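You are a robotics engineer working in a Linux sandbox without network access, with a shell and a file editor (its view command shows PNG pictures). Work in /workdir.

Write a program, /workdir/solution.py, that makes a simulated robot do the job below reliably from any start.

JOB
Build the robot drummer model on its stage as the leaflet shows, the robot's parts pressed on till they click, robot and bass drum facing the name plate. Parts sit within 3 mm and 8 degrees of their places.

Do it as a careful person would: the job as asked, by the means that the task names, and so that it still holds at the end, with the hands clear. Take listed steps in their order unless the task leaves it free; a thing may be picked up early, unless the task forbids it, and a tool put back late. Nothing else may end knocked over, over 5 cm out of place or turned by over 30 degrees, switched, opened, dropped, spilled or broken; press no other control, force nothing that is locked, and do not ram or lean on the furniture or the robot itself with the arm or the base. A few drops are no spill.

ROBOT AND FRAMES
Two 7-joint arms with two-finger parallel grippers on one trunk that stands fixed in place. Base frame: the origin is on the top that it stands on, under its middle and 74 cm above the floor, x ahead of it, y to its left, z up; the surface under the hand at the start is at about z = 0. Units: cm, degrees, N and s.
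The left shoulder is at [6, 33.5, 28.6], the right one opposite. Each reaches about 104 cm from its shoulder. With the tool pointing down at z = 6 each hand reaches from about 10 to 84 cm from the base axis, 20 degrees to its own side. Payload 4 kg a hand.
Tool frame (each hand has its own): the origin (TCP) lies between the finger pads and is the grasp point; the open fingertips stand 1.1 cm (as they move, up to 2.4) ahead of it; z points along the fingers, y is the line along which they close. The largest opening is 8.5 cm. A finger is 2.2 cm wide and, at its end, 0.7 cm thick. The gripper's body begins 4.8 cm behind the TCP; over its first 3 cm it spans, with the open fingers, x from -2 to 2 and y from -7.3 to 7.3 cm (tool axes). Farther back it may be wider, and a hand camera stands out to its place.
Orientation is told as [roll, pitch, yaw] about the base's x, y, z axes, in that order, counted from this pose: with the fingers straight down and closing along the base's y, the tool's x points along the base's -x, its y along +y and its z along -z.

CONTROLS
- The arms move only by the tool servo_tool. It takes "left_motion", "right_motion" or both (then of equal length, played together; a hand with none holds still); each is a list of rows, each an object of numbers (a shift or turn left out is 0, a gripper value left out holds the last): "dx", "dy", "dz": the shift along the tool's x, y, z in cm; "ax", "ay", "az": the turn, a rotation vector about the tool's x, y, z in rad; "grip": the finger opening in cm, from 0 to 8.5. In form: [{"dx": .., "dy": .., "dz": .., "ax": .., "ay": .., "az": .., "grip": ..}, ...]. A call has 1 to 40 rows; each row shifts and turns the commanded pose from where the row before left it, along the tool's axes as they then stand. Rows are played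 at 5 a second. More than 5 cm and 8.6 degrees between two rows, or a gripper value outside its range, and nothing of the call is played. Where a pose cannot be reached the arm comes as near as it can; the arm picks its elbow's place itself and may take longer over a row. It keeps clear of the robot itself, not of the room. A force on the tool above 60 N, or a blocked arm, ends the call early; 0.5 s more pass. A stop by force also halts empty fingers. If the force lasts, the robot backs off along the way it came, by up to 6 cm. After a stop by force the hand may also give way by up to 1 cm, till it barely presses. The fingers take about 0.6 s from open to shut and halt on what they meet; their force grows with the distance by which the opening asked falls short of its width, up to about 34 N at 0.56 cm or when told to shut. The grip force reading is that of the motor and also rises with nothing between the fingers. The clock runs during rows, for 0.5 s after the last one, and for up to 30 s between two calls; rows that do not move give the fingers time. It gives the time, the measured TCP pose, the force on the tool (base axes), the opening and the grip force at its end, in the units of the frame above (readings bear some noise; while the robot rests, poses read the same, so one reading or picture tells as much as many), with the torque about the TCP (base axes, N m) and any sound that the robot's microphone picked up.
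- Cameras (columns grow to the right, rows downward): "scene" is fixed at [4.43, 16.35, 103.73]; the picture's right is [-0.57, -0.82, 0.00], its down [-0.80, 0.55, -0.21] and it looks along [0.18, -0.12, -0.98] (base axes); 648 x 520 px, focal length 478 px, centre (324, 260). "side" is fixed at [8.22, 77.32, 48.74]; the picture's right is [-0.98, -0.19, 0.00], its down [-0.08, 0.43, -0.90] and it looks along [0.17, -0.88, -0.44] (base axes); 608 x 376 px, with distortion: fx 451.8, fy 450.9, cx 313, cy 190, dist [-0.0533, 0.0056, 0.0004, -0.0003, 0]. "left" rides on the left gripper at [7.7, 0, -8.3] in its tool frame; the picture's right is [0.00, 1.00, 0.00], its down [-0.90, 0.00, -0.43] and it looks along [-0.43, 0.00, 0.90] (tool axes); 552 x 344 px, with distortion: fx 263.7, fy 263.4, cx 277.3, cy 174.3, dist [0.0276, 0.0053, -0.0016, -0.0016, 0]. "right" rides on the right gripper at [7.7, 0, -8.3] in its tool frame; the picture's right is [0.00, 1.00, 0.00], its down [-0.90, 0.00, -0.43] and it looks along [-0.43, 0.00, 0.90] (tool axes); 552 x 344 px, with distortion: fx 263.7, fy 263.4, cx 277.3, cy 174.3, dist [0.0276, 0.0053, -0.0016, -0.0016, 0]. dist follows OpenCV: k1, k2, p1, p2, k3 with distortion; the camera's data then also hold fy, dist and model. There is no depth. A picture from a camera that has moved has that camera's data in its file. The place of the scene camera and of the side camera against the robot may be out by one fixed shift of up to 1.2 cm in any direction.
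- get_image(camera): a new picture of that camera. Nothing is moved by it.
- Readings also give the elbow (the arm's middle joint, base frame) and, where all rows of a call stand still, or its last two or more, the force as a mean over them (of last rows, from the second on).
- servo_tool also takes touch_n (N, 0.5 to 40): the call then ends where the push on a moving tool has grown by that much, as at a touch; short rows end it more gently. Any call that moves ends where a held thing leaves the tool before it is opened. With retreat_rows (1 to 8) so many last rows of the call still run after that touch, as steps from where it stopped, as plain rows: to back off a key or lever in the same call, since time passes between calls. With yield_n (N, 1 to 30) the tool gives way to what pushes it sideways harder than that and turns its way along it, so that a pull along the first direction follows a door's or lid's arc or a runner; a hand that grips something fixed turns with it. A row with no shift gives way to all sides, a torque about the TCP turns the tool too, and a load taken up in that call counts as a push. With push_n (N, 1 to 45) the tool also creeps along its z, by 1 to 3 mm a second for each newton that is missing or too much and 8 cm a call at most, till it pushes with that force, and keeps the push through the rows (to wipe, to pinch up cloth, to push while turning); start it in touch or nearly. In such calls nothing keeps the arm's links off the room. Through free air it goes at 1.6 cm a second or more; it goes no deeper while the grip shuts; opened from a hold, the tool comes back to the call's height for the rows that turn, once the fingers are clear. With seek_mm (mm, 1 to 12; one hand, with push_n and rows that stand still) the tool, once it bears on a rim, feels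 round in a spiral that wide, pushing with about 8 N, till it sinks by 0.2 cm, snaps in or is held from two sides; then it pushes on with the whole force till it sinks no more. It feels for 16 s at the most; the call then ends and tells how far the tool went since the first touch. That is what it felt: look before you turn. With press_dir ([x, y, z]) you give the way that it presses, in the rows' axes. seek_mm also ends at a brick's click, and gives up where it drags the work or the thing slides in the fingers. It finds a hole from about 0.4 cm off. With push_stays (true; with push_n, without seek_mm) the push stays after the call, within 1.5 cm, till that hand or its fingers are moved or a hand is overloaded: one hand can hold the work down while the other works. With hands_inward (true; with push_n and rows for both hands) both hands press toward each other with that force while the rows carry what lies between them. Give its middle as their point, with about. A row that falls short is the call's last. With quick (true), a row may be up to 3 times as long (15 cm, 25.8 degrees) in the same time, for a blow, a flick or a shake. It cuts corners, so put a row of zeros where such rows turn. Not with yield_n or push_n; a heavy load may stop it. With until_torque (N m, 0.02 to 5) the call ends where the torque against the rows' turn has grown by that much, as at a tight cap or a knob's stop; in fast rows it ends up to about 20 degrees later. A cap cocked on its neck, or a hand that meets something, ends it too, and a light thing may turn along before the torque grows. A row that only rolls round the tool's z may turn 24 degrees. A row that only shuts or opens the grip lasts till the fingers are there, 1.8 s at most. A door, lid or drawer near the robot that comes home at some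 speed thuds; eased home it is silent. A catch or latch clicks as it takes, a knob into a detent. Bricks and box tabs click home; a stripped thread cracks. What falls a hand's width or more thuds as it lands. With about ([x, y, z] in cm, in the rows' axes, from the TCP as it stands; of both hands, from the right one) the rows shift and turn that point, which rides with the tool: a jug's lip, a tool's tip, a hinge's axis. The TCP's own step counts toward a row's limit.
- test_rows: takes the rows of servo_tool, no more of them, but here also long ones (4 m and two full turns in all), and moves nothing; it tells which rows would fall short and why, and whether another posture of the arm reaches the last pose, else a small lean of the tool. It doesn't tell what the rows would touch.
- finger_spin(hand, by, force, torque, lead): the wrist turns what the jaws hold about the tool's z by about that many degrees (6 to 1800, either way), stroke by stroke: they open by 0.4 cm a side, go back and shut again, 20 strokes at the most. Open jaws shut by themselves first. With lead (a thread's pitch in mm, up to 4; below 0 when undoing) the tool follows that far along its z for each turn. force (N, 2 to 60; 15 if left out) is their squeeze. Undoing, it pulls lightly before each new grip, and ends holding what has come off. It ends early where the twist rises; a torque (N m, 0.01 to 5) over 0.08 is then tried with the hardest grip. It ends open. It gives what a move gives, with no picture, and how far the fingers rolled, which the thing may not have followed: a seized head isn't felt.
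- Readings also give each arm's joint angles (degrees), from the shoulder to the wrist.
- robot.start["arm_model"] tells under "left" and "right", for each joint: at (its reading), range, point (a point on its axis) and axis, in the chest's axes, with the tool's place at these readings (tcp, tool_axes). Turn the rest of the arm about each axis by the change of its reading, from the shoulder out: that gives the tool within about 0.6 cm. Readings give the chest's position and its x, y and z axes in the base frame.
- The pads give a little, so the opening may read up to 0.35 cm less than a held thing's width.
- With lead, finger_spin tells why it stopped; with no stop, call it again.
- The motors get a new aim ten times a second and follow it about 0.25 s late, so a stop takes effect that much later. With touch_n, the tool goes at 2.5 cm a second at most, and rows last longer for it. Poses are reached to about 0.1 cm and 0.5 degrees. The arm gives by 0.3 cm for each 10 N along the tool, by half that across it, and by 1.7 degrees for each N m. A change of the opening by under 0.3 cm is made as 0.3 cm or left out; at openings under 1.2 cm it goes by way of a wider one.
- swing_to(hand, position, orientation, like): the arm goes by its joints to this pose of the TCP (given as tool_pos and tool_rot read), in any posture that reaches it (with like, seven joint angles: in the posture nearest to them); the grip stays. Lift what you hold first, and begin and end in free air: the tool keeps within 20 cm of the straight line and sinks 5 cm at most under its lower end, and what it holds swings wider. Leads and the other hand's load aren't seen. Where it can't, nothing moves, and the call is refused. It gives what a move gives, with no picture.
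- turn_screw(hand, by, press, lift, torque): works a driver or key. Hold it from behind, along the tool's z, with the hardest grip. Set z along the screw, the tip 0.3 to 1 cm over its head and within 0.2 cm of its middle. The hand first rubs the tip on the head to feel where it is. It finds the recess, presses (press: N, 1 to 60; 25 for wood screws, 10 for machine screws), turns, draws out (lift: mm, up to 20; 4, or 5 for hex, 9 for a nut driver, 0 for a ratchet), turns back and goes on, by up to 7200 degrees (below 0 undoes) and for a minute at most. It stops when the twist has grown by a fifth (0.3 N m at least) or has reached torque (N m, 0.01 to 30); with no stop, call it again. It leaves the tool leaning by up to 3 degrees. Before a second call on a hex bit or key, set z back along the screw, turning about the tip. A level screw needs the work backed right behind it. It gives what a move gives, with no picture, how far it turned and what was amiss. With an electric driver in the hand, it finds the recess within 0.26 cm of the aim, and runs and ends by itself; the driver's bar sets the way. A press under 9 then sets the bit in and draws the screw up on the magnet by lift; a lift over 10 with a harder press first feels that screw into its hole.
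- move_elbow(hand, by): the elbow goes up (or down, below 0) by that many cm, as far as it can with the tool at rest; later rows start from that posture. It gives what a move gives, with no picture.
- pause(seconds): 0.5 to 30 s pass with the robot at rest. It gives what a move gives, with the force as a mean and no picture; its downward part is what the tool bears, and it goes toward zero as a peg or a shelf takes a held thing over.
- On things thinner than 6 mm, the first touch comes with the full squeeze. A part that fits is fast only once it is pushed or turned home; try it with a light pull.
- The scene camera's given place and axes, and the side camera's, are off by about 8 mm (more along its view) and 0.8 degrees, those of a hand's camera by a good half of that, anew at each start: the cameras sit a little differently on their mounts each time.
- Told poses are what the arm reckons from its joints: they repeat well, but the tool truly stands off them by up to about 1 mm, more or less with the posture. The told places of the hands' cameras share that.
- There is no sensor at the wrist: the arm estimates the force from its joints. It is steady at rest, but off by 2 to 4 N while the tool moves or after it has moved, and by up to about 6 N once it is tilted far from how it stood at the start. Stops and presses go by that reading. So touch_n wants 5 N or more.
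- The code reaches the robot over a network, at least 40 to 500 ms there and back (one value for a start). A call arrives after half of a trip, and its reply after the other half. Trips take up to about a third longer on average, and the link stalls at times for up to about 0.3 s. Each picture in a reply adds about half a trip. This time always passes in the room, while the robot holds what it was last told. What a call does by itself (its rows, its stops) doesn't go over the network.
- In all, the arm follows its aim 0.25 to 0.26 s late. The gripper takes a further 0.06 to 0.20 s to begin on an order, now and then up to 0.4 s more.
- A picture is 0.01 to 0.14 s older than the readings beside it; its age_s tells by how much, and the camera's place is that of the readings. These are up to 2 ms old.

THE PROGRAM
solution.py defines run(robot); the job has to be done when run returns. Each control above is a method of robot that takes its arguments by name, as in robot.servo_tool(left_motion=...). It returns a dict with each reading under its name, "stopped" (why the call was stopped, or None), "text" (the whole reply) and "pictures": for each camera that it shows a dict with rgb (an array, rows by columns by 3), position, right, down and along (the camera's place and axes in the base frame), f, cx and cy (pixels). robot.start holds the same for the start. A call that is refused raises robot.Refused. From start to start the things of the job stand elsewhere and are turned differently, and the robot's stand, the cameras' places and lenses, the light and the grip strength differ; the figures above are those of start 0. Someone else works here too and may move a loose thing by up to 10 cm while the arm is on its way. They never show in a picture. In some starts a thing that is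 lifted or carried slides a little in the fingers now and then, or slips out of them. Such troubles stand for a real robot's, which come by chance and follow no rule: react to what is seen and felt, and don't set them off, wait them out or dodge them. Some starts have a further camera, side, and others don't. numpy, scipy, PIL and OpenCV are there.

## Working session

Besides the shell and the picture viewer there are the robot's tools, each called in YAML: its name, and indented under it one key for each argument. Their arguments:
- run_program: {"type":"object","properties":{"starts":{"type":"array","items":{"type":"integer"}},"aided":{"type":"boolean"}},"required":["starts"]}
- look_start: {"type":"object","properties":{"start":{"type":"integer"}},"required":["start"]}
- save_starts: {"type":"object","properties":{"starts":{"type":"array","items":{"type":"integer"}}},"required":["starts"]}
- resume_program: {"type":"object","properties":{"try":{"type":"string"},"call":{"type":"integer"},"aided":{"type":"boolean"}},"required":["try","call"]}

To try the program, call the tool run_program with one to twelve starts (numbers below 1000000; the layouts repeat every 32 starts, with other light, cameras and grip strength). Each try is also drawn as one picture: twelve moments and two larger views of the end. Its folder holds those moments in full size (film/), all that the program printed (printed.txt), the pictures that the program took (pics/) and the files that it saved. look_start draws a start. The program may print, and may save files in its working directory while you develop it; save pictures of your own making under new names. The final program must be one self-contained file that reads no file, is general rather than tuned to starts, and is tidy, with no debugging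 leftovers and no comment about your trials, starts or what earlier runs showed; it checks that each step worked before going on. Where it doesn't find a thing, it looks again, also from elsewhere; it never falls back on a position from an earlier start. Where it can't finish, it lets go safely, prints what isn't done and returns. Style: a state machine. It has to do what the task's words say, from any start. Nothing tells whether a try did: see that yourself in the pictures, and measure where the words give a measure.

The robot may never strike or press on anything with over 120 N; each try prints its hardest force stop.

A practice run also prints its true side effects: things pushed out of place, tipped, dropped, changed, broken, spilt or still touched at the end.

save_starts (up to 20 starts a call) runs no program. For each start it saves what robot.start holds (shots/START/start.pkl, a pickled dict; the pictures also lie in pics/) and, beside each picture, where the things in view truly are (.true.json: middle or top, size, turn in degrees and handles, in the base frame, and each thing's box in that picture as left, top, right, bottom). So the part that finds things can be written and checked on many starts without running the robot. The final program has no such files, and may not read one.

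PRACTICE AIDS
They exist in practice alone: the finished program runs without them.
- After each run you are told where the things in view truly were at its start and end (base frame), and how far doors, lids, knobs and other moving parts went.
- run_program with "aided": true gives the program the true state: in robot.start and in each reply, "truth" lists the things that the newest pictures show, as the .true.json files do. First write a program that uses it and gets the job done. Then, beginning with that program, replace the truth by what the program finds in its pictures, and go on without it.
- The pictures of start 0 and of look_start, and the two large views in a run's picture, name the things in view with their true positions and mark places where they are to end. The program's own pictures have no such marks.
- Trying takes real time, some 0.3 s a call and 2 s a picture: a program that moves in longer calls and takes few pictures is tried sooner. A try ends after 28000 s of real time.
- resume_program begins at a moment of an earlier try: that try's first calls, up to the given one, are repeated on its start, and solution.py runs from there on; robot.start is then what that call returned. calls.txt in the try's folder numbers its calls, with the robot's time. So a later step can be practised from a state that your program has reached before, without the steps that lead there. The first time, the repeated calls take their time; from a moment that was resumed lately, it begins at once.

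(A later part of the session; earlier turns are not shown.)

run_program:
  starts: [1101,1102,1117,1092,1099,1109]

```text
start 1101: the program ran to its end; ended at 1039 s after 532 calls; force stops 0; side effects: none; picture: runs/033_start1101/film.png
truly, at the start (base frame, cm): model stage middle [37.3, -2.5, 2.2], turned -90.0 degrees; model bass drum middle [42.8, 17.5, 5.3], turned -90.0 degrees; small model tom middle [14.7, 14.4, 1.4], turned -116.0 degrees; large model tom middle [14.7, 40.1, 2.0], turned -132.0 degrees; model floor tom middle [43.3, 30.0, 3.5], turned -90.0 degrees; model snare drum middle [33.3, 23.5, 3.4], turned -90.0 degrees; model cymbal stand middle [33.3, 14.5, 6.3], turned -90.0 degrees; large model cymbal middle [6.1, 20.4, 0.8], turned -13.0 degrees; model cymbal stand middle [53.9, -18.6, 4.8], turned 10.0 degrees; small model cymbal middle [19.4, -8.6, 1.7], turned 46.0 degrees; seated robot legs middle [43.3, -35.5, 3.7], turned -90.0 degrees; robot torso middle [43.8, -27.0, 3.6], turned -90.0 degrees; robot arm middle [28.2, -21.5, 2.4], turned -90.0 degrees; robot arm middle [28.2, -29.0, 2.4], turned -90.0 degrees; robot head middle [20.8, -23.4, 2.2], turned -103.0 degrees; drummer leaflet middle [63.1, -2.6, 13.3], turned -90.0 degrees
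truly, at the end (base frame, cm): model stage middle [37.4, -2.5, 2.2], turned -90.0 degrees; model bass drum middle [32.2, -2.5, 6.9], turned -90.0 degrees; small model tom middle [32.2, -5.2, 11.7], turned 164.0 degrees; large model tom middle [32.2, 0.0, 12.1], turned -63.0 degrees; model floor tom middle [40.2, 4.1, 5.1], turned -110.0 degrees; model snare drum middle [40.2, -9.1, 5.0], turned 170.0 degrees; model cymbal stand middle [32.2, 7.3, 7.9], turned -110.0 degrees; large model cymbal middle [32.2, 7.3, 13.1], turned -32.0 degrees; model cymbal stand middle [32.2, -12.3, 7.9], turned -173.0 degrees; small model cymbal middle [32.2, -12.3, 13.1], turned 45.0 degrees; seated robot legs middle [41.7, -2.5, 5.3], turned -90.0 degrees; robot torso middle [43.2, -2.5, 9.8], turned -90.0 degrees; robot arm middle [40.6, 0.7, 11.0], turned -90.0 degrees; robot arm middle [40.6, -5.7, 11.0], turned -90.0 degrees; robot head middle [43.2, -2.5, 12.8], turned -90.0 degrees; teal band t-shirt middle [37.7, 56.9, 3.6], its own corners (two of the hem, then the upper outer ends) [[37.3, 64.8, 0.5], [38.1, 57.6, 0.5], [27.9, 52.0, 0.5], [45.4, 62.4, 0.5]], the middle of its top edge [35.4, 48.5, 0.9], 21% lying open
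The drummer is built.
clock 1039 setbacks 0

start 1102: the program ran to its end; ended at 1051 s after 510 calls; force stops 0; side effects: none; picture: runs/033_start1102/film.png
truly, at the start (base frame, cm): model stage middle [37.3, -2.5, 2.2], turned -90.0 degrees; model bass drum middle [42.8, 17.5, 5.3], turned -90.0 degrees; small model tom middle [13.8, 4.0, 1.4], turned -123.0 degrees; large model tom middle [24.5, 40.6, 2.0], turned 179.0 degrees; model floor tom middle [43.3, 30.0, 3.5], turned -90.0 degrees; model snare drum middle [33.3, 23.5, 3.4], turned -90.0 degrees; model cymbal stand middle [33.3, 14.5, 6.3], turned -90.0 degrees; large model cymbal middle [20.6, 21.5, 1.7], turned 56.0 degrees; model cymbal stand middle [45.3, -19.5, 6.3], turned -90.0 degrees; small model cymbal middle [13.1, -7.0, 0.8], turned 16.0 degrees; seated robot legs middle [43.3, -35.5, 3.7], turned -90.0 degrees; robot torso middle [43.8, -27.0, 3.6], turned -90.0 degrees; robot arm middle [28.2, -21.5, 2.4], turned -90.0 degrees; robot arm middle [28.2, -29.0, 2.4], turned -90.0 degrees; robot head middle [21.0, -29.3, 2.2], turned -10.0 degrees; drummer leaflet middle [63.3, -4.5, 13.3], turned -89.0 degrees
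truly, at the end (base frame, cm): model stage middle [37.4, -2.5, 2.2], turned -90.0 degrees; model bass drum middle [32.2, -2.5, 6.9], turned -92.0 degrees; small model tom middle [32.1, -5.2, 11.7], turned -103.0 degrees; large model tom middle [32.3, 0.1, 12.1], turned 32.0 degrees; model floor tom middle [40.2, 4.0, 5.1], turned 50.0 degrees; model snare drum middle [40.2, -9.2, 5.0], turned 170.0 degrees; model cymbal stand middle [32.2, 7.3, 7.9], turned -110.0 degrees; large model cymbal middle [32.2, 7.2, 13.1], turned 116.0 degrees; model cymbal stand middle [32.2, -12.3, 7.9], turned -70.0 degrees; small model cymbal middle [32.2, -12.3, 13.1], turned 16.0 degrees; seated robot legs middle [41.7, -2.5, 5.3], turned -90.0 degrees; robot torso middle [43.2, -2.5, 9.8], turned -90.0 degrees; robot arm middle [40.6, 0.7, 11.0], turned -90.0 degrees; robot arm middle [40.6, -5.7, 11.0], turned -90.0 degrees; robot head middle [43.2, -2.5, 12.8], turned -89.0 degrees; teal band t-shirt middle [37.8, 56.9, 3.6], its own corners (two of the hem, then the upper outer ends) [[37.3, 64.8, 0.5], [38.1, 57.6, 0.5], [27.9, 52.0, 0.5], [45.4, 62.4, 0.5]], the middle of its top edge [35.4, 48.5, 0.9], 21% lying open
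PICK, legs: it is not where it was
The drummer is built.
clock 1051 setbacks 1

start 1117: the program ran to its end; ended at 5946 s after 2673 calls; force stops 0; side effects: dr tom1 on the floor; picture: runs/033_start1117/film.png
truly, at the start (base frame, cm): model stage middle [37.3, -2.5, 2.2], turned -90.0 degrees; model bass drum middle [42.8, 17.5, 5.3], turned -90.0 degrees; small model tom middle [23.3, 13.6, 2.3], turned -50.0 degrees; large model tom middle [14.6, 34.2, 2.0], turned 90.0 degrees; model floor tom middle [43.3, 30.0, 3.5], turned -90.0 degrees; model snare drum middle [10.9, 16.7, 2.5], turned 104.0 degrees; model cymbal stand middle [33.3, 14.5, 6.3], turned -90.0 degrees; large model cymbal middle [12.5, 2.4, 0.8], turned -162.0 degrees; model cymbal stand middle [45.3, -19.5, 6.3], turned -90.0 degrees; small model cymbal middle [14.6, -10.1, 0.8], turned 143.0 degrees; seated robot legs middle [43.3, -35.5, 3.7], turned -90.0 degrees; robot torso middle [43.8, -27.0, 3.6], turned -90.0 degrees; robot arm middle [28.2, -21.5, 2.4], turned -90.0 degrees; robot arm middle [20.3, -29.8, 1.5], turned -98.0 degrees; robot head middle [29.5, -43.4, 1.7], turned 111.0 degrees; drummer leaflet middle [61.0, -4.0, 13.3], turned -90.0 degrees
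truly, at the end (base frame, cm): model stage middle [45.2, 1.9, 2.1], turned -90.0 degrees; model bass drum middle [40.0, 1.9, 6.8], turned -86.0 degrees; small model tom middle [40.2, -0.7, 11.6], turned 41.0 degrees; large model tom middle [-47.3, 80.3, -72.0], turned -107.0 degrees; model floor tom middle [48.0, 8.5, 5.1], turned -53.0 degrees; model snare drum middle [47.9, -4.7, 4.9], turned -142.0 degrees; model cymbal stand middle [50.2, -4.8, 3.6], turned -158.0 degrees; large model cymbal middle [12.5, 2.4, 0.8], turned -162.0 degrees; model cymbal stand middle [39.9, -7.9, 7.9], turned -152.0 degrees; small model cymbal middle [50.5, -8.0, 3.3], turned 78.0 degrees; seated robot legs middle [53.5, -5.5, 5.1], turned -93.0 degrees; robot torso middle [54.9, -9.8, 6.3], turned -93.0 degrees; robot arm middle [52.3, -10.1, 9.5], turned -73.0 degrees; robot arm middle [52.2, -11.8, 3.7], turned -94.0 degrees; robot head middle [22.7, -2.1, 2.1], turned -118.0 degrees; teal band t-shirt middle [37.8, 56.9, 3.6], its own corners (two of the hem, then the upper outer ends) [[37.3, 64.8, 0.5], [38.1, 57.6, 0.5], [27.9, 52.0, 0.5], [45.4, 62.4, 0.5]], the middle of its top edge [35.4, 48.5, 0.9], 21% lying open
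truly, parts that move: cooler speed button slides from 0 (shut) to 1 (open) mm: -0 at the start, -0 to -0 on the way, -0 at the end; seventh cooler louvre turns from 0 (shut) to 35 (open) degrees: 0 at the start, 0 to 0 on the way, 0 at the end; cooler swing button slides from 0 (shut) to 1 (open) mm: -0 at the start, -0 to -0 on the way, -0 at the end
oes not hold still over its peg
PASS_ON, large tom: the left arm was stopped: stopped in row 3 (left hand): the held thing left the tool; the commanded pose is now the measured one
LINE_UP, large tom: its seat is not where it was
LINE_UP, large tom: its seat is not where it was
LINE_UP, large tom: its seat is not where it was
CHECK, large cymbal's stand: it does not sit in its place
CHECK, large cymbal's stand: it does not sit in its place
CHECK, large cymbal's stand: it does not sit in its place
CHECK, large cymbal's stand: it does not sit in its place
PASS_ON, large cymbal's stand: the other hand does not see it
PASS_ON, large cymbal's stand: the other hand does not see it
CHECK, large cymbal's stand: it does not sit in its place
CHECK, legs: it does not sit in its place
SHOVE, legs: there is no way to grip it
SHOVE, legs: there is no way to grip it
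PICK, legs: the fingers did not get to it
FIND, legs: the right arm fell short of its path
PICK, legs: the fingers did not get to it
SHOVE, legs: there is no way to grip it
PICK, legs: the fingers did not get to it
SHOVE, legs: there is no way to grip it
CHECK, bass drum: it does not sit in its place
PICK, bass drum: the fingers did not close on it
PICK, bass drum: the fingers did not get to it
RECOVER, bass drum: the stage is not to be seen
RECOVER, bass drum: the stage is not to be seen
PICK, large tom: it is not where it was
PICK, large tom: the fingers did not close on it
PICK, large tom: the fingers did not close on it
PICK, large tom: the fingers did not close on it
PICK, large tom: the fingers did not close on it
PICK, large tom: the fingers did not close on it
CHECK, snare drum: it does not sit in its place
SEAT, snare drum: it does not go onto its peg
SEAT, snare drum: it does not go onto its peg
SEAT, snare drum: it does not go onto its peg
CHECK, small cymbal's stand: it does not sit in its place
SHOVE, small cymbal: there is no way to grip it
SHOVE, small cymbal: there is no way to grip it
SHOVE, small cymbal: there is no way to grip it
SHOVE, small cymbal: there is no way to grip it
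SHOVE, small cymbal: there is no way to grip it
SHOVE, small cymbal: there is no way to grip it
SHOVE, small cymbal: there is no way to grip it
SHOVE, small cymbal: there is no way to grip it
SHOVE, small cymbal: there is no way to grip it
SHOVE, small cymbal: there is no way to grip it
Not done: legs, torso, right arm, left arm, head, large tom, large cymbal's stand, large cymbal, small cymbal
clock 5946 setbacks 47

start 1092: the program ran to its end; ended at 1245 s after 631 calls; force stops 0; side effects: none; picture: runs/033_start1092/film.png
truly, at the start (base frame, cm): model stage middle [37.3, 2.5, 2.2], turned -90.0 degrees; model bass drum middle [42.8, 22.5, 5.3], turned -90.0 degrees; small model tom middle [13.5, 20.2, 1.5], turned -14.0 degrees; large model tom middle [21.6, 47.1, 2.0], turned 1.0 degrees; model floor tom middle [43.3, 35.0, 3.5], turned -90.0 degrees; model snare drum middle [33.3, 28.5, 3.4], turned -90.0 degrees; model cymbal stand middle [33.3, 19.5, 6.3], turned -90.0 degrees; large model cymbal middle [10.1, 21.1, 0.8], turned 156.0 degrees; model cymbal stand middle [35.1, -12.9, 6.3], turned -5.0 degrees; small model cymbal middle [12.3, 5.0, 0.8], turned -132.0 degrees; seated robot legs middle [43.3, -30.5, 3.7], turned -90.0 degrees; robot torso middle [43.8, -22.0, 3.6], turned -90.0 degrees; robot arm middle [34.7, -36.5, 1.5], turned 1.0 degrees; robot arm middle [28.2, -24.0, 2.4], turned -90.0 degrees; robot head middle [14.5, -24.1, 1.3], turned 62.0 degrees; drummer leaflet middle [61.0, 4.7, 13.3], turned -90.0 degrees
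truly, at the end (base frame, cm): model stage middle [37.4, 2.4, 2.2], turned -90.0 degrees; model bass drum middle [32.2, 2.4, 6.9], turned -92.0 degrees; small model tom middle [32.1, -0.2, 11.7], turned -150.0 degrees; large model tom middle [32.3, 4.9, 12.1], turned 130.0 degrees; model floor tom middle [40.2, 9.0, 5.1], turned -126.0 degrees; model snare drum middle [40.2, -4.3, 5.0], turned -170.0 degrees; model cymbal stand middle [32.2, 12.2, 7.9], turned -130.0 degrees; large model cymbal middle [32.3, 12.2, 13.1], turned 115.0 degrees; model cymbal stand middle [32.2, -7.4, 7.9], turned 34.0 degrees; small model cymbal middle [32.2, -7.4, 13.1], turned -132.0 degrees; seated robot legs middle [41.7, 2.4, 5.3], turned -90.0 degrees; robot torso middle [43.2, 2.4, 9.8], turned -90.0 degrees; robot arm middle [40.6, 5.6, 11.0], turned -90.0 degrees; robot arm middle [40.6, -0.8, 11.0], turned -90.0 degrees; robot head middle [43.2, 2.4, 12.8], turned -90.0 degrees; teal band t-shirt middle [37.8, 61.9, 3.6], its own corners (two of the hem, then the upper outer ends) [[37.3, 69.8, 0.5], [38.1, 62.6, 0.5], [27.9, 57.0, 0.5], [45.4, 67.4, 0.5]], the middle of its top edge [35.4, 53.5, 0.9], 21% lying open
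truly, parts that move: cooler swing button slides from 0 (shut) to 1 (open) mm: -0 at the start, -0 to -0 on the way, -0 at the end
CARRY, right arm: the left arm was stopped: stopped in row 15 (left hand): the held thing left the tool; the commanded pose is now the measured one
PICK, right arm: the fingers did not close on it
The drummer is built.
clock 1245 setbacks 2

start 1099: the program ran to its end; ended at 1598 s after 852 calls; force stops 0; side effects: none; picture: runs/033_start1099/film.png
truly, at the start (base frame, cm): model stage middle [32.3, -2.5, 2.2], turned -90.0 degrees; model bass drum middle [37.8, 17.5, 5.3], turned -90.0 degrees; small model tom middle [17.5, 23.8, 2.3], turned 144.0 degrees; large model tom middle [17.1, 34.3, 2.7], turned 58.0 degrees; model floor tom middle [38.3, 30.0, 3.5], turned -90.0 degrees; model snare drum middle [17.9, 4.8, 3.4], turned 159.0 degrees; model cymbal stand middle [28.3, 14.5, 6.3], turned -90.0 degrees; large model cymbal middle [0.2, 10.6, 0.8], turned -44.0 degrees; model cymbal stand middle [49.0, -16.5, 4.8], turned 30.0 degrees; small model cymbal middle [15.9, -6.3, 1.7], turned 20.0 degrees; seated robot legs middle [38.3, -35.5, 3.7], turned -90.0 degrees; robot torso middle [38.8, -27.0, 3.6], turned -90.0 degrees; robot arm middle [13.4, -25.2, 1.5], turned -118.0 degrees; robot arm middle [19.9, -42.0, 1.0], turned -91.0 degrees; robot head middle [23.3, -36.5, 2.2], turned -90.0 degrees; green project board middle [29.3, -2.5, 0.5], turned -90.0 degrees
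truly, at the end (base frame, cm): model stage middle [32.4, -2.5, 2.2], turned -90.0 degrees; model bass drum middle [27.2, -2.5, 6.9], turned -91.0 degrees; small model tom middle [27.1, -5.2, 11.7], turned 124.0 degrees; large model tom middle [27.2, 0.1, 12.1], turned 77.0 degrees; model floor tom middle [35.2, 4.1, 5.1], turned -131.0 degrees; model snare drum middle [35.2, -9.1, 5.0], turned 39.0 degrees; model cymbal stand middle [27.2, 7.3, 7.9], turned -157.0 degrees; large model cymbal middle [27.2, 7.3, 13.1], turned -124.0 degrees; model cymbal stand middle [27.2, -12.3, 7.9], turned -177.0 degrees; small model cymbal middle [27.2, -12.3, 13.1], turned 21.0 degrees; seated robot legs middle [36.7, -2.5, 5.3], turned -90.0 degrees; robot torso middle [38.2, -2.5, 9.8], turned -90.0 degrees; robot arm middle [35.6, 0.7, 11.0], turned -90.0 degrees; robot arm middle [35.6, -5.7, 11.0], turned -90.0 degrees; robot head middle [38.2, -2.5, 12.8], turned -90.0 degrees; teal band t-shirt middle [32.8, 56.9, 3.6], its own corners (two of the hem, then the upper outer ends) [[32.3, 64.8, 0.5], [33.1, 57.6, 0.5], [22.9, 52.0, 0.5], [40.4, 62.4, 0.5]], the middle of its top edge [30.4, 48.5, 0.9], 21% lying open
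truly, parts that move: cooler cool button slides from 0 (shut) to 1 (open) mm: -0 at the start, -0 to -0 on the way, -0 at the end
SEAT, large cymbal's stand: it does not go onto its peg
SEAT, large cymbal's stand: it does not go onto its peg
SEAT, large cymbal's stand: it does not go onto its peg
The drummer is built.
clock 1598 setbacks 3

start 1109: the program ran to its end; ended at 1195 s after 575 calls; force stops 0; side effects: none; picture: runs/033_start1109/film.png
truly, at the start (base frame, cm): model stage middle [37.3, -7.5, 2.2], turned -90.0 degrees; model bass drum middle [42.8, 12.5, 5.3], turned -90.0 degrees; small model tom middle [24.5, -8.0, 2.3], turned -124.0 degrees; large model tom middle [19.1, 26.8, 2.7], turned 175.0 degrees; model floor tom middle [43.3, 25.0, 3.5], turned -90.0 degrees; model snare drum middle [7.9, 8.7, 2.5], turned -119.0 degrees; model cymbal stand middle [33.3, 9.5, 6.3], turned -90.0 degrees; large model cymbal middle [20.2, 2.3, 1.7], turned 155.0 degrees; model cymbal stand middle [52.5, -24.9, 5.4], turned 3.0 degrees; small model cymbal middle [17.1, -15.0, 1.3], turned -50.0 degrees; seated robot legs middle [43.3, -40.5, 3.7], turned -90.0 degrees; robot torso middle [43.8, -32.0, 3.6], turned -90.0 degrees; robot arm middle [15.3, -34.3, 0.6], turned 151.0 degrees; robot arm middle [20.3, -26.6, 1.5], turned -168.0 degrees; robot head middle [28.3, -41.5, 2.2], turned -90.0 degrees; drummer leaflet middle [63.5, -0.2, 13.3], turned -89.0 degrees
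truly, at the end (base frame, cm): model stage middle [37.4, -7.5, 2.2], turned -90.0 degrees; model bass drum middle [32.2, -7.5, 6.9], turned -89.0 degrees; small model tom middle [32.3, -10.1, 11.7], turned 180.0 degrees; large model tom middle [32.1, -4.9, 12.1], turned -106.0 degrees; model floor tom middle [40.2, -0.9, 5.1], turned 51.0 degrees; model snare drum middle [40.1, -14.1, 5.0], turned -139.0 degrees; model cymbal stand middle [32.2, 2.3, 7.9], turned -50.0 degrees; large model cymbal middle [32.2, 2.3, 13.1], turned 176.0 degrees; model cymbal stand middle [32.2, -17.3, 7.9], turned -18.0 degrees; small model cymbal middle [32.2, -17.2, 13.1], turned -27.0 degrees; seated robot legs middle [41.7, -7.5, 5.3], turned -90.0 degrees; robot torso middle [43.2, -7.5, 9.8], turned -90.0 degrees; robot arm middle [40.6, -10.7, 11.0], turned -90.0 degrees; robot arm middle [40.6, -4.3, 11.0], turned -90.0 degrees; robot head middle [43.2, -7.5, 12.8], turned -90.0 degrees; teal band t-shirt middle [37.8, 51.9, 3.6], its own corners (two of the hem, then the upper outer ends) [[37.3, 59.8, 0.5], [38.1, 52.6, 0.5], [27.9, 47.0, 0.5], [45.4, 57.4, 0.5]], the middle of its top edge [35.4, 43.5, 0.9], 21% lying open
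truly, parts that move: cooler cool button slides from 0 (shut) to 1 (open) mm: -0 at the start, -0 to -0 on the way, -0 at the end
The drummer is built.
clock 1194 setbacks 0
```

```bash
cd /workdir; ls runs/033_start1117; wc runs/033_start1117/*.txt; cat dev/lg.sh; grep -n "" runs/033_start1117/printed.txt | head -30
```

```text
calls.txt
film
film.png
log.txt
pics
printed.txt
replies.pkl
snaps.pkl
solution.py
  2673  10692  63920 runs/033_start1117/calls.txt
  1328  15335  87004 runs/033_start1117/log.txt
    49    510   2524 runs/033_start1117/printed.txt
  4050  26537 153448 total
#!/bin/bash
awk -F'#' -v a=$2 -v b=$3 '{split($2,x," "); if (x[1]>=a && x[1]<=b) print}' /workdir/runs/$1/log.txt | cut -c1-${4:-170}
1:LINE_UP, bass drum: it does not hold still over its peg
2:PASS_ON, large tom: the left arm was stopped: stopped in row 3 (left hand): the held thing left the tool; the commanded pose is now the measured one
3:LINE_UP, large tom: its seat is not where it was
4:LINE_UP, large tom: its seat is not where it was
5:LINE_UP, large tom: its seat is not where it was
6:CHECK, large cymbal's stand: it does not sit in its place
7:CHECK, large cymbal's stand: it does not sit in its place
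8:CHECK, large cymbal's stand: it does not sit in its place
9:CHECK, large cymbal's stand: it does not sit in its place
10:PASS_ON, large cymbal's stand: the other hand does not see it
11:PASS_ON, large cymbal's stand: the other hand does not see it
12:CHECK, large cymbal's stand: it does not sit in its place
13:CHECK, legs: it does not sit in its place
14:SHOVE, legs: there is no way to grip it
15:SHOVE, legs: there is no way to grip it
16:PICK, legs: the fingers did not get to it
17:FIND, legs: the right arm fell short of its path
18:PICK, legs: the fingers did not get to it
19:SHOVE, legs: there is no way to grip it
20:PICK, legs: the fingers did not get to it
21:SHOVE, legs: there is no way to grip it
22:CHECK, bass drum: it does not sit in its place
23:PICK, bass drum: the fingers did not close on it
24:PICK, bass drum: the fingers did not get to it
25:RECOVER, bass drum: the stage is not to be seen
26:RECOVER, bass drum: the stage is not to be seen
27:PICK, large tom: it is not where it was
28:PICK, large tom: the fingers did not close on it
29:PICK, large tom: the fingers did not close on it
30:PICK, large tom: the fingers did not close on it
```

View /workdir/runs/033_start1117/film.png

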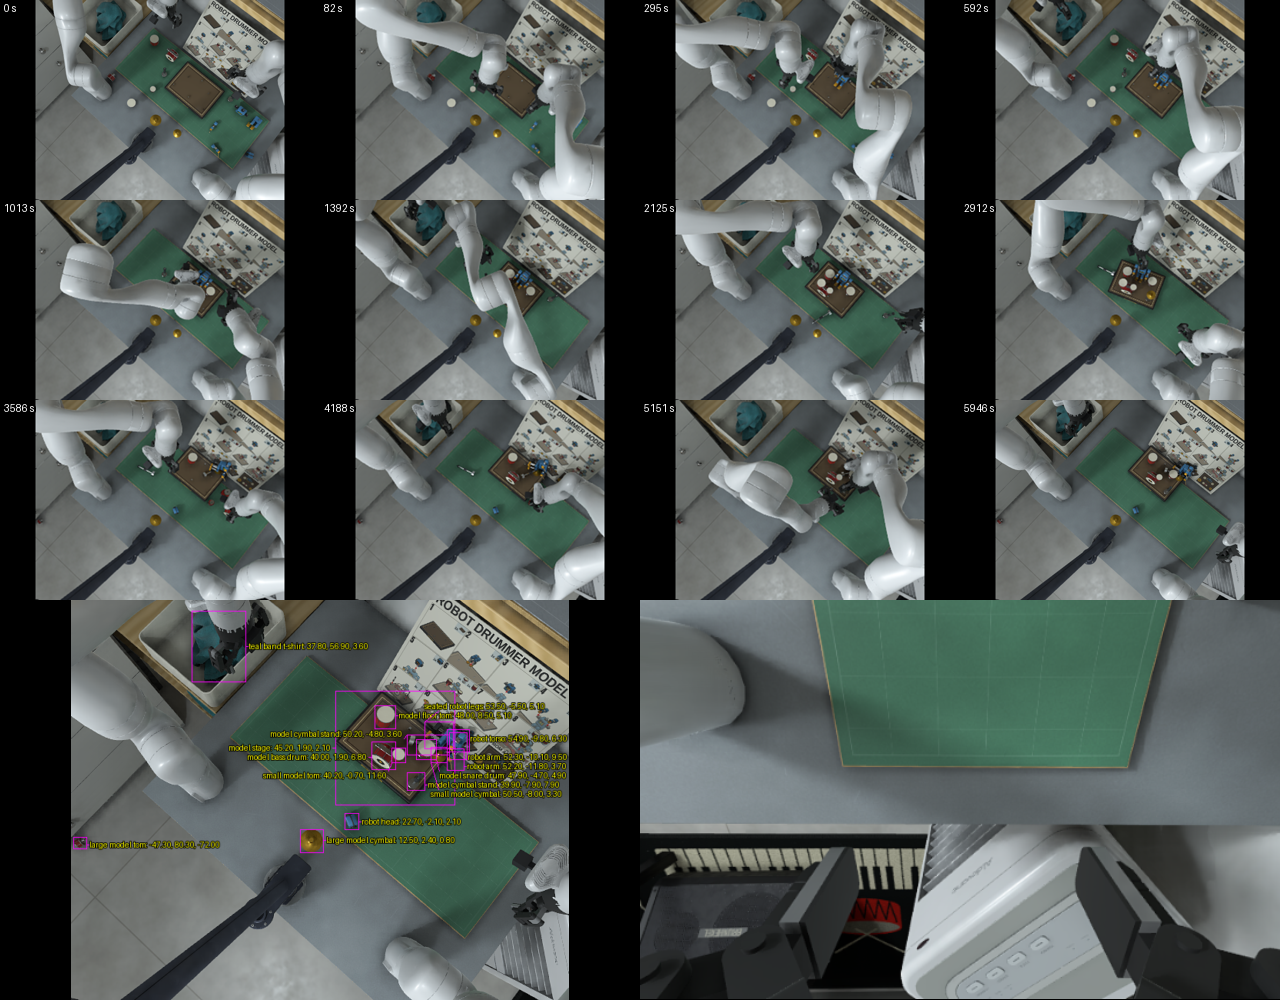

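```bash
cd /workdir && grep -n "SETBACK\|does not\|not where\|stopped\|no way" runs/033_start1117/log.txt | cut -c1-190 | head -40; grep -n "large tom" runs/033_start1117/log.txt | head -5
```

```text
165: 724 #344    no way right [23.32  2.59 13.96] [ 0.47 -0.27 -0.84]
190: 766 #379   !! it does not hold still over its peg
218: 845 #422   !! the left arm was stopped: stopped in row 3 (left hand): the held thing left the tool; the commanded pose is now the measured one
238: 928 #458   !! its seat is not where it was
248: 960 #474   !! its seat is not where it was
258:1000 #489   !! its seat is not where it was
296:1227 #572    no way right [43.74 -6.99 18.45] [-0.64  0.49 -0.59]
332:1335 #627   !! it does not sit in its place
360:1472 #691   !! it does not sit in its place
407:1664 #782   !! it does not sit in its place
443:1879 #871   !! it does not sit in its place
480:2067 #948   !! the other hand does not see it
488:2084 #957   !! the other hand does not see it
516:2231 #1022   !! it does not sit in its place
570:2465 #1126   !! it does not sit in its place
577:2473 #1132   !! there is no way to grip it
584:2496 #1140   !! there is no way to grip it
647:2861 #1288   !! there is no way to grip it
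707:3157 #1412   !! there is no way to grip it
718:3195 #1427   !! it does not sit in its place
807:3718 #1644   !! it is not where it was
947:4364 #1959   !! it does not sit in its place
1016:4636 #2096   !! it does not go onto its peg
1062:4713 #2152   !! it does not go onto its peg
1108:4772 #2205   !! it does not go onto its peg
1139:4874 #2258   !! it does not sit in its place
1171:5112 #2349    no way left [ 41.66 -16.83  10.  ] [ 0.49  0.53 -0.69]
1208:5256 #2409   !! there is no way to grip it
1217:5303 #2427   !! there is no way to grip it
1232:5444 #2482    no way left [45.22  7.31 12.2 ] [ 0.07 -0.26 -0.96]
1253:5596 #2523   !! there is no way to grip it
1260:5617 #2529   !! there is no way to grip it
1267:5640 #2538   !! there is no way to grip it
1285:5729 #2583   !! there is no way to grip it
1292:5758 #2591   !! there is no way to grip it
1299:5764 #2597   !! there is no way to grip it
1306:5769 #2603   !! there is no way to grip it
1322:5884 #2652   !! there is no way to grip it
210: 793 #405 FIND large tom left
211: 793 #405 PICK large tom left
214: 830 #417 CARRY large tom left
216: 830 #418 PASS_ON large tom left
219: 845 #422 RECOVER large tom left
```

```bash
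cd /workdir && cat dev/src/70_builder.py
```

```text
# -------------------------------------------------------------------------------------- state machine

State = enum.Enum('State', 'SURVEY CHOOSE FIND PICK SHOVE CARRY PASS_ON LINE_UP SEAT PRESS CHECK '
                           'SET_DOWN RECOVER REVIEW FINISH')

HOVER = PEG + 0.35  # the height of a part over its seat while it is lined up
TOUCH, SETTLING, COAXING, CLICKING = 6, 8, 12, 28  # forces
EMPTY = 0.3  # an opening with nothing between the fingers
MOST_TRIES = 12


class Builder:
    """Builds the model. Each state is a method that returns the next state; a setback leads to RECOVER."""

    def __init__(self, robot):
        self.cell = Cell(robot)
        self.scene = Scene(self.cell)
        self.planner = Planner(self.cell)
        self.troubles = (Setback, robot.Refused, ValueError, IndexError)  # the last two: a fit or a plan came up empty
        self.part = self.hand = None
        self.surveys = self.reviews = self.setbacks = 0
        self.passes = self.misses = self.stumbles = 0  # since the part was picked up

    def run(self):
        state = State.SURVEY
        while state:
            try:
                state = getattr(self, state.name.lower())()
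            except self.troubles as trouble:
                print(f'{state.name}, {self.part.name if self.part else "stage"}: {trouble}')
                self.setbacks += 1
                self.stumbles += 1
                if self.part:
                    self.part.tries += 1
                state = State.RECOVER if self.setbacks < 80 else State.FINISH

    def survey(self):
        """Looks over the whole table and finds everything that is not yet in its place."""
        scene = self.scene
        self.surveys += 1
        if self.surveys == 1:
            for hand in self.cell.hands:
                hand.servo(glide(hand.aim, pose((36, 20 * hand.side, 21), TOOL_DOWN)))
            for hand in self.cell.hands:
                hand.raise_elbow()
                hand.reset_posture()
        pictures = scene.tour()
        if scene.board.pose is None:
            scene.find_room(pictures)
        else:
            scene.find_stage_again(pictures)
        scene.find_parts([part for part in scene.parts if not part.seated], pictures)
        return State.CHOOSE

    def choose(self):
        """Takes the first part in the leaflet's order that is still to do and has something to stand on."""
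        if self.scene.board.pose is None:
            return State.SURVEY if self.surveys < 3 else State.FINISH
        self.part = next((part for part in self.scene.parts if not part.done and part.tries < MOST_TRIES
                          and (part.parent is self.scene.stage or part.parent.done)), None)
        if self.part is None:
            return State.REVIEW
        return State.CHECK if self.part.seated else State.FIND

    def find(self):
        """Makes sure where the part lies and which way round."""
        part = self.part
        for twin in self.scene.parts:
            if twin.kind is part.kind and twin is not part and not twin.seated and twin.pose is not None:
                if part.pose is None or part.crosses(twin) != (part.tries // 2 % 2 == 1):
                    part.trade(twin)
        if part.pose is not None and (part.certain or self.scene.inspect(part)):
            return State.PICK
        part.tries += 2
        return State.SURVEY if self.surveys < 9 else State.CHOOSE

    def pick(self):
        """Picks the part up. Where that cannot be done, or fails again and again, the part is shoved first."""
        part = self.part
        part.fumbles += 1
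        for hand, grasp, lean, width in self.planner.picks(part) if part.fumbles % 4 else ():
            if self.cell.try_to_go(hand, part.pose @ grasp @ lean @ BACK, width + SPARE):
                break
        else:
            return State.SHOVE
        self.hand, part.certain = hand, False
        self.passes = self.misses = self.stumbles = 0
        if not self.scene.refine(part, [*part.pictures[:3], hand.picture()]):
            raise Setback('it is not where it was')
        self.close_on(hand, grasp, width, lean)
        hand.slide(LIFT @ hand.aim, step=0.8)
        part.fumbles = 0
        return State.CARRY

    def shove(self):
        """Pushes the part a little way along with the shut fingertips, clear of what it lies against."""
        part = self.part
        part.certain = False
        for hand, tool, stroke in self.planner.shoves(part):
            if self.cell.try_to_go(hand, LIFT @ tool, 0):
                break
        else:
            raise Setback('there is no way to grip it')
        self.hand = hand
        if hand.slide(tool, step=0.35, touch_n=TOUCH + 1):
            hand.slide(shift(z=0.15) @ hand.aim)
        hand.slide(stroke @ hand.aim, step=0.3, touch_n=TOUCH + 2)
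        hand.slide(LIFT @ hand.aim, step=1)
        part.pose = pose(0.6 * stroke[:3, 3]) @ part.pose
        part.tries += 1
        return State.CHOOSE

    def close_on(self, hand, grasp, width, lean=EYE):
        """Feels its way to the grasp, shuts the fingers, which squares the part to them, and checks their width."""
        tool = self.part.pose @ grasp @ lean
        hand.slide(tool @ shift(z=-2.5), touch_n=TOUCH + 2)
        has_touched = hand.slide(tool, step=0.35, touch_n=TOUCH + 1)
        if length(hand.tool[:3, 3] - tool[:3, 3]) > (0.45 if has_touched else 0.8):
            raise Setback('the fingers did not get to it')
        if has_touched:
            hand.slide(hand.aim @ shift(z=-0.15))
        hand.grip(0)
        if abs(hand.width - width) > 0.45:
            hand.grip(width + SPARE)
            raise Setback('the fingers did not close on it')
        self.part.pose = tool @ inverse(grasp)
        hand.take(self.part)

    def let_go(self, hand):
        hand.load = None
        hand.grip(hand.width + SPARE)
        hand.slide(hand.aim @ BACK, step=1.2)

    def feel_load(self):
        if self.hand.width < EMPTY:
            raise Setback('it has slipped from the fingers')

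    def carry(self):
        """Takes the part to its seat if the grasp allows, and has the other hand's camera watch."""
        hand = self.hand
        self.feel_load()
        self.scene.locate_load(hand, [hand.picture()])
        if self.stumbles > 2 or self.part.tries >= MOST_TRIES:
            if self.part.parent is not self.scene.stage:
                self.part.parent.done = False
            return State.SET_DOWN
        if any(self.cell.try_to_go(hand, LIFT @ tool) for tool in self.planner.seats(hand)):
            self.scene.watch(hand)
            return State.LINE_UP
        return State.PASS_ON if self.passes < 2 else State.SET_DOWN

    def pass_on(self):
        """Hands the part over to the other hand."""
        part, giver, taker = self.part, self.hand, self.hand.other
        self.passes += 1
        at_seat = self.planner.table(taker, part, part.seat).min(0)
        for _, tool, grasp, width in self.planner.meetings(giver, part, giver.hold, giver.width, at_seat):
            if self.cell.try_to_go(giver, tool) and self.cell.try_to_go(taker, part.pose @ grasp @ BACK, width + SPARE):
                break
        else:
            return State.SET_DOWN
        self.feel_load()
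        pictures = self.cell.pictures(taker)
        if not (self.scene.locate_load(giver, pictures) and self.scene.refine(part, pictures)):
            raise Setback('the other hand does not see it')
        self.close_on(taker, grasp, width)
        self.hand = taker
        self.let_go(giver)
        return State.CARRY

    def measure_load(self):
        """Measures the held part against its seat, in pictures from both hands."""
        self.feel_load()
        pictures = self.cell.pictures(self.hand)
        if not self.scene.locate_load(self.hand, pictures):
            raise Setback('it is not to be seen in the fingers')
        if not self.scene.measure_seat(self.part, pictures):
            raise Setback('its seat is not where it was')

    def over_seat(self, height):
        """The aim that holds the part this far over its seat."""
        return shift(z=height) @ self.part.seat @ inverse(self.part.pose) @ self.hand.aim

    def line_up(self):
        """Holds the socket just over the peg."""
        for _ in range(5):
            self.measure_load()
            sideways, height, degrees = self.part.misfit
            if sideways < 0.15 and PEG < height < HOVER + 0.4 and degrees < 3:
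                return State.SEAT
            if degrees > 12 or sideways > 2:
                raise Setback('it has shifted in the fingers')
            if height > HOVER + 1 or height < PEG + 0.1:
                self.hand.slide(self.over_seat(HOVER + 0.6), touch_n=TOUCH + 2)
            self.hand.slide(self.over_seat(HOVER), step=0.3, still=2, touch_n=TOUCH + 2)
        raise Setback('it does not hold still over its peg')

    def seat(self):
        """Lowers the part onto its peg by touch, pushes it home and lets go. After a miss it aims a little aside."""
        part, hand = self.part, self.hand
        way = (self.scene.stage.pose @ turn(Z, 137 * (self.misses - 1)))[:3, :3] @ -Y
        nudge = pose(way * min(0.1 * self.misses, 0.13 + 0.012 * self.misses))
        centred = length(carry(inverse(hand.hold), 0.7 * fingertip_reach(hand.width) * Z[None])[0, :2]) < 1.3
        self.cell.sounds = ''
        hand.slide(nudge @ self.over_seat(HOVER - 0.1), still=1)
        hand.slide(shift(z=-0.35 - part.misfit[1]) @ hand.aim, step=0.12, touch_n=TOUCH)
        if centred and part.misfit[1] > 0.3:
            hand.push(COAXING)
        if part.misfit[1] < 0.62:
            hand.push(CLICKING if part.kind.crown and centred else SETTLING)
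            self.measure_load()
        if not -0.4 < part.misfit[1] < (0.55 if part.kind.crown else 0.3) or part.misfit[2] > 9:
            hand.slide(shift(z=2) @ hand.aim, step=0.6)
            self.misses += 1
            if self.misses % 5 == 0:
                raise Setback('it does not go onto its peg')
            return State.LINE_UP
        self.straighten(part.parent)
        part.seated, part.clicked = True, 'snap' in self.cell.sounds
        self.let_go(hand)
        return State.CHECK

    def straighten(self, parent):
        """Turns what the held part stands on back into line, if it has been turned within the play of its peg."""
        if parent is not self.scene.stage and not parent.clicked and not parent.kind.is_round and parent.misfit[2] > 2:
            correction = pose((parent.seat - parent.pose)[:3] @ self.part.offset[:, 3])
            self.hand.slide(correction @ self.hand.aim, step=0.1, still=2)
            self.measure_load()

    def check(self):
        """Looks whether the part sits in its place."""
        part, scene = self.part, self.scene
        if not (scene.measure_seat(part, self.cell.pictures(self.hand)) and part.in_place):
            part.pose = part.seat
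            pictures = scene.round_stage(40, 24)
            scene.find_stage_again(pictures)
            is_seen = scene.measure_seat(part, pictures)
            part.clicked = part.clicked and part.in_place
            if not (is_seen and part.in_place):
                scene.unseat(part)
                raise Setback('it does not sit in its place')
        if part.kind.crown and not part.clicked:
            return State.PRESS
        part.done = True
        return State.CHOOSE

    def press(self):
        """Presses one of the robot's parts home with the shut fingertips."""
        part = self.part
        for hand, tool in self.planner.presses(part):
            if self.cell.try_to_go(hand, LIFT @ tool, 0):
                break
        else:
            raise Setback('there is no way to press it')
        self.hand, self.cell.sounds = hand, ''
        hand.slide(shift(z=0.6) @ tool, touch_n=TOUCH + 2)
        hand.slide(shift(z=-0.9) @ tool, step=0.15, touch_n=TOUCH)
        hand.push(CLICKING + 2 * part.tries)
        part.clicked = 'snap' in self.cell.sounds
        hand.slide(shift(z=1.5) @ LIFT @ tool)
        hand.grip(4)
        if not part.clicked:
            raise Setback('it did not click')
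        return State.CHECK

    def set_down(self):
        """Puts the part on a free spot of the board, to take it anew."""
        hand = self.hand
        self.part.tries += 1
        for tool in self.planner.rests(hand):
            if self.cell.try_to_go(hand, LIFT @ tool):
                hand.slide(shift(z=-1.5) @ tool, step=0.3, touch_n=TOUCH)
                self.let_go(hand)
                return State.CHOOSE
        raise Setback('there is no place to put it down')

    def recover(self):
        """Draws the hands back, and finds out whether the part is still held and the stage still in its place."""
        scene = self.scene
        for hand in self.cell.hands:
            if hand.load and hand.width < EMPTY:
                hand.load.pose = shift(z=2 - hand.load.centre[2]) @ hand.load.pose
                hand.load = None
            self.cell.withdraw(hand)
        if scene.board.pose is not None and not scene.measure([], self.cell.pictures(self.cell.hands[0]))[0]:
            scene.find_stage_again(scene.round_stage(55, 28))
        if self.hand and self.hand.load:
            return State.CARRY
        return State.SURVEY if self.part and self.part.tries % 4 == 3 else State.CHOOSE

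    def review(self):
        """Looks the whole model over; what has come out of place is done again."""
        scene, done = self.scene, [part for part in self.scene.parts if part.done]
        self.reviews += 1
        pictures = scene.round_stage(35, 24)
        for part in done:
            part.done = False
        for part, is_seen in zip(done, scene.measure(done, pictures)[1:]):
            part.done = is_seen and part.in_place
        return State.FINISH if all(part.done for part in done) or self.reviews > 3 else State.CHOOSE

    def finish(self):
        """Takes the hands clear and tells what is not done."""
        for hand in self.cell.hands * 2:
            with contextlib.suppress(*self.troubles):
                if hand.load:
                    hand.slide(shift(z=-hand.load.centre[2]) @ hand.aim, step=0.7, touch_n=TOUCH + 2)
                    self.let_go(hand)
                self.cell.withdraw(hand)
                self.cell.park(hand, lambda park: abs(abs(park[1, 3]) - 38))
        missing = [part.name for part in self.scene.parts if not part.done]
        print('Not done: ' + ', '.join(missing) if missing else 'The drummer is built.')


def run(robot):
    Builder(robot).run()
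```

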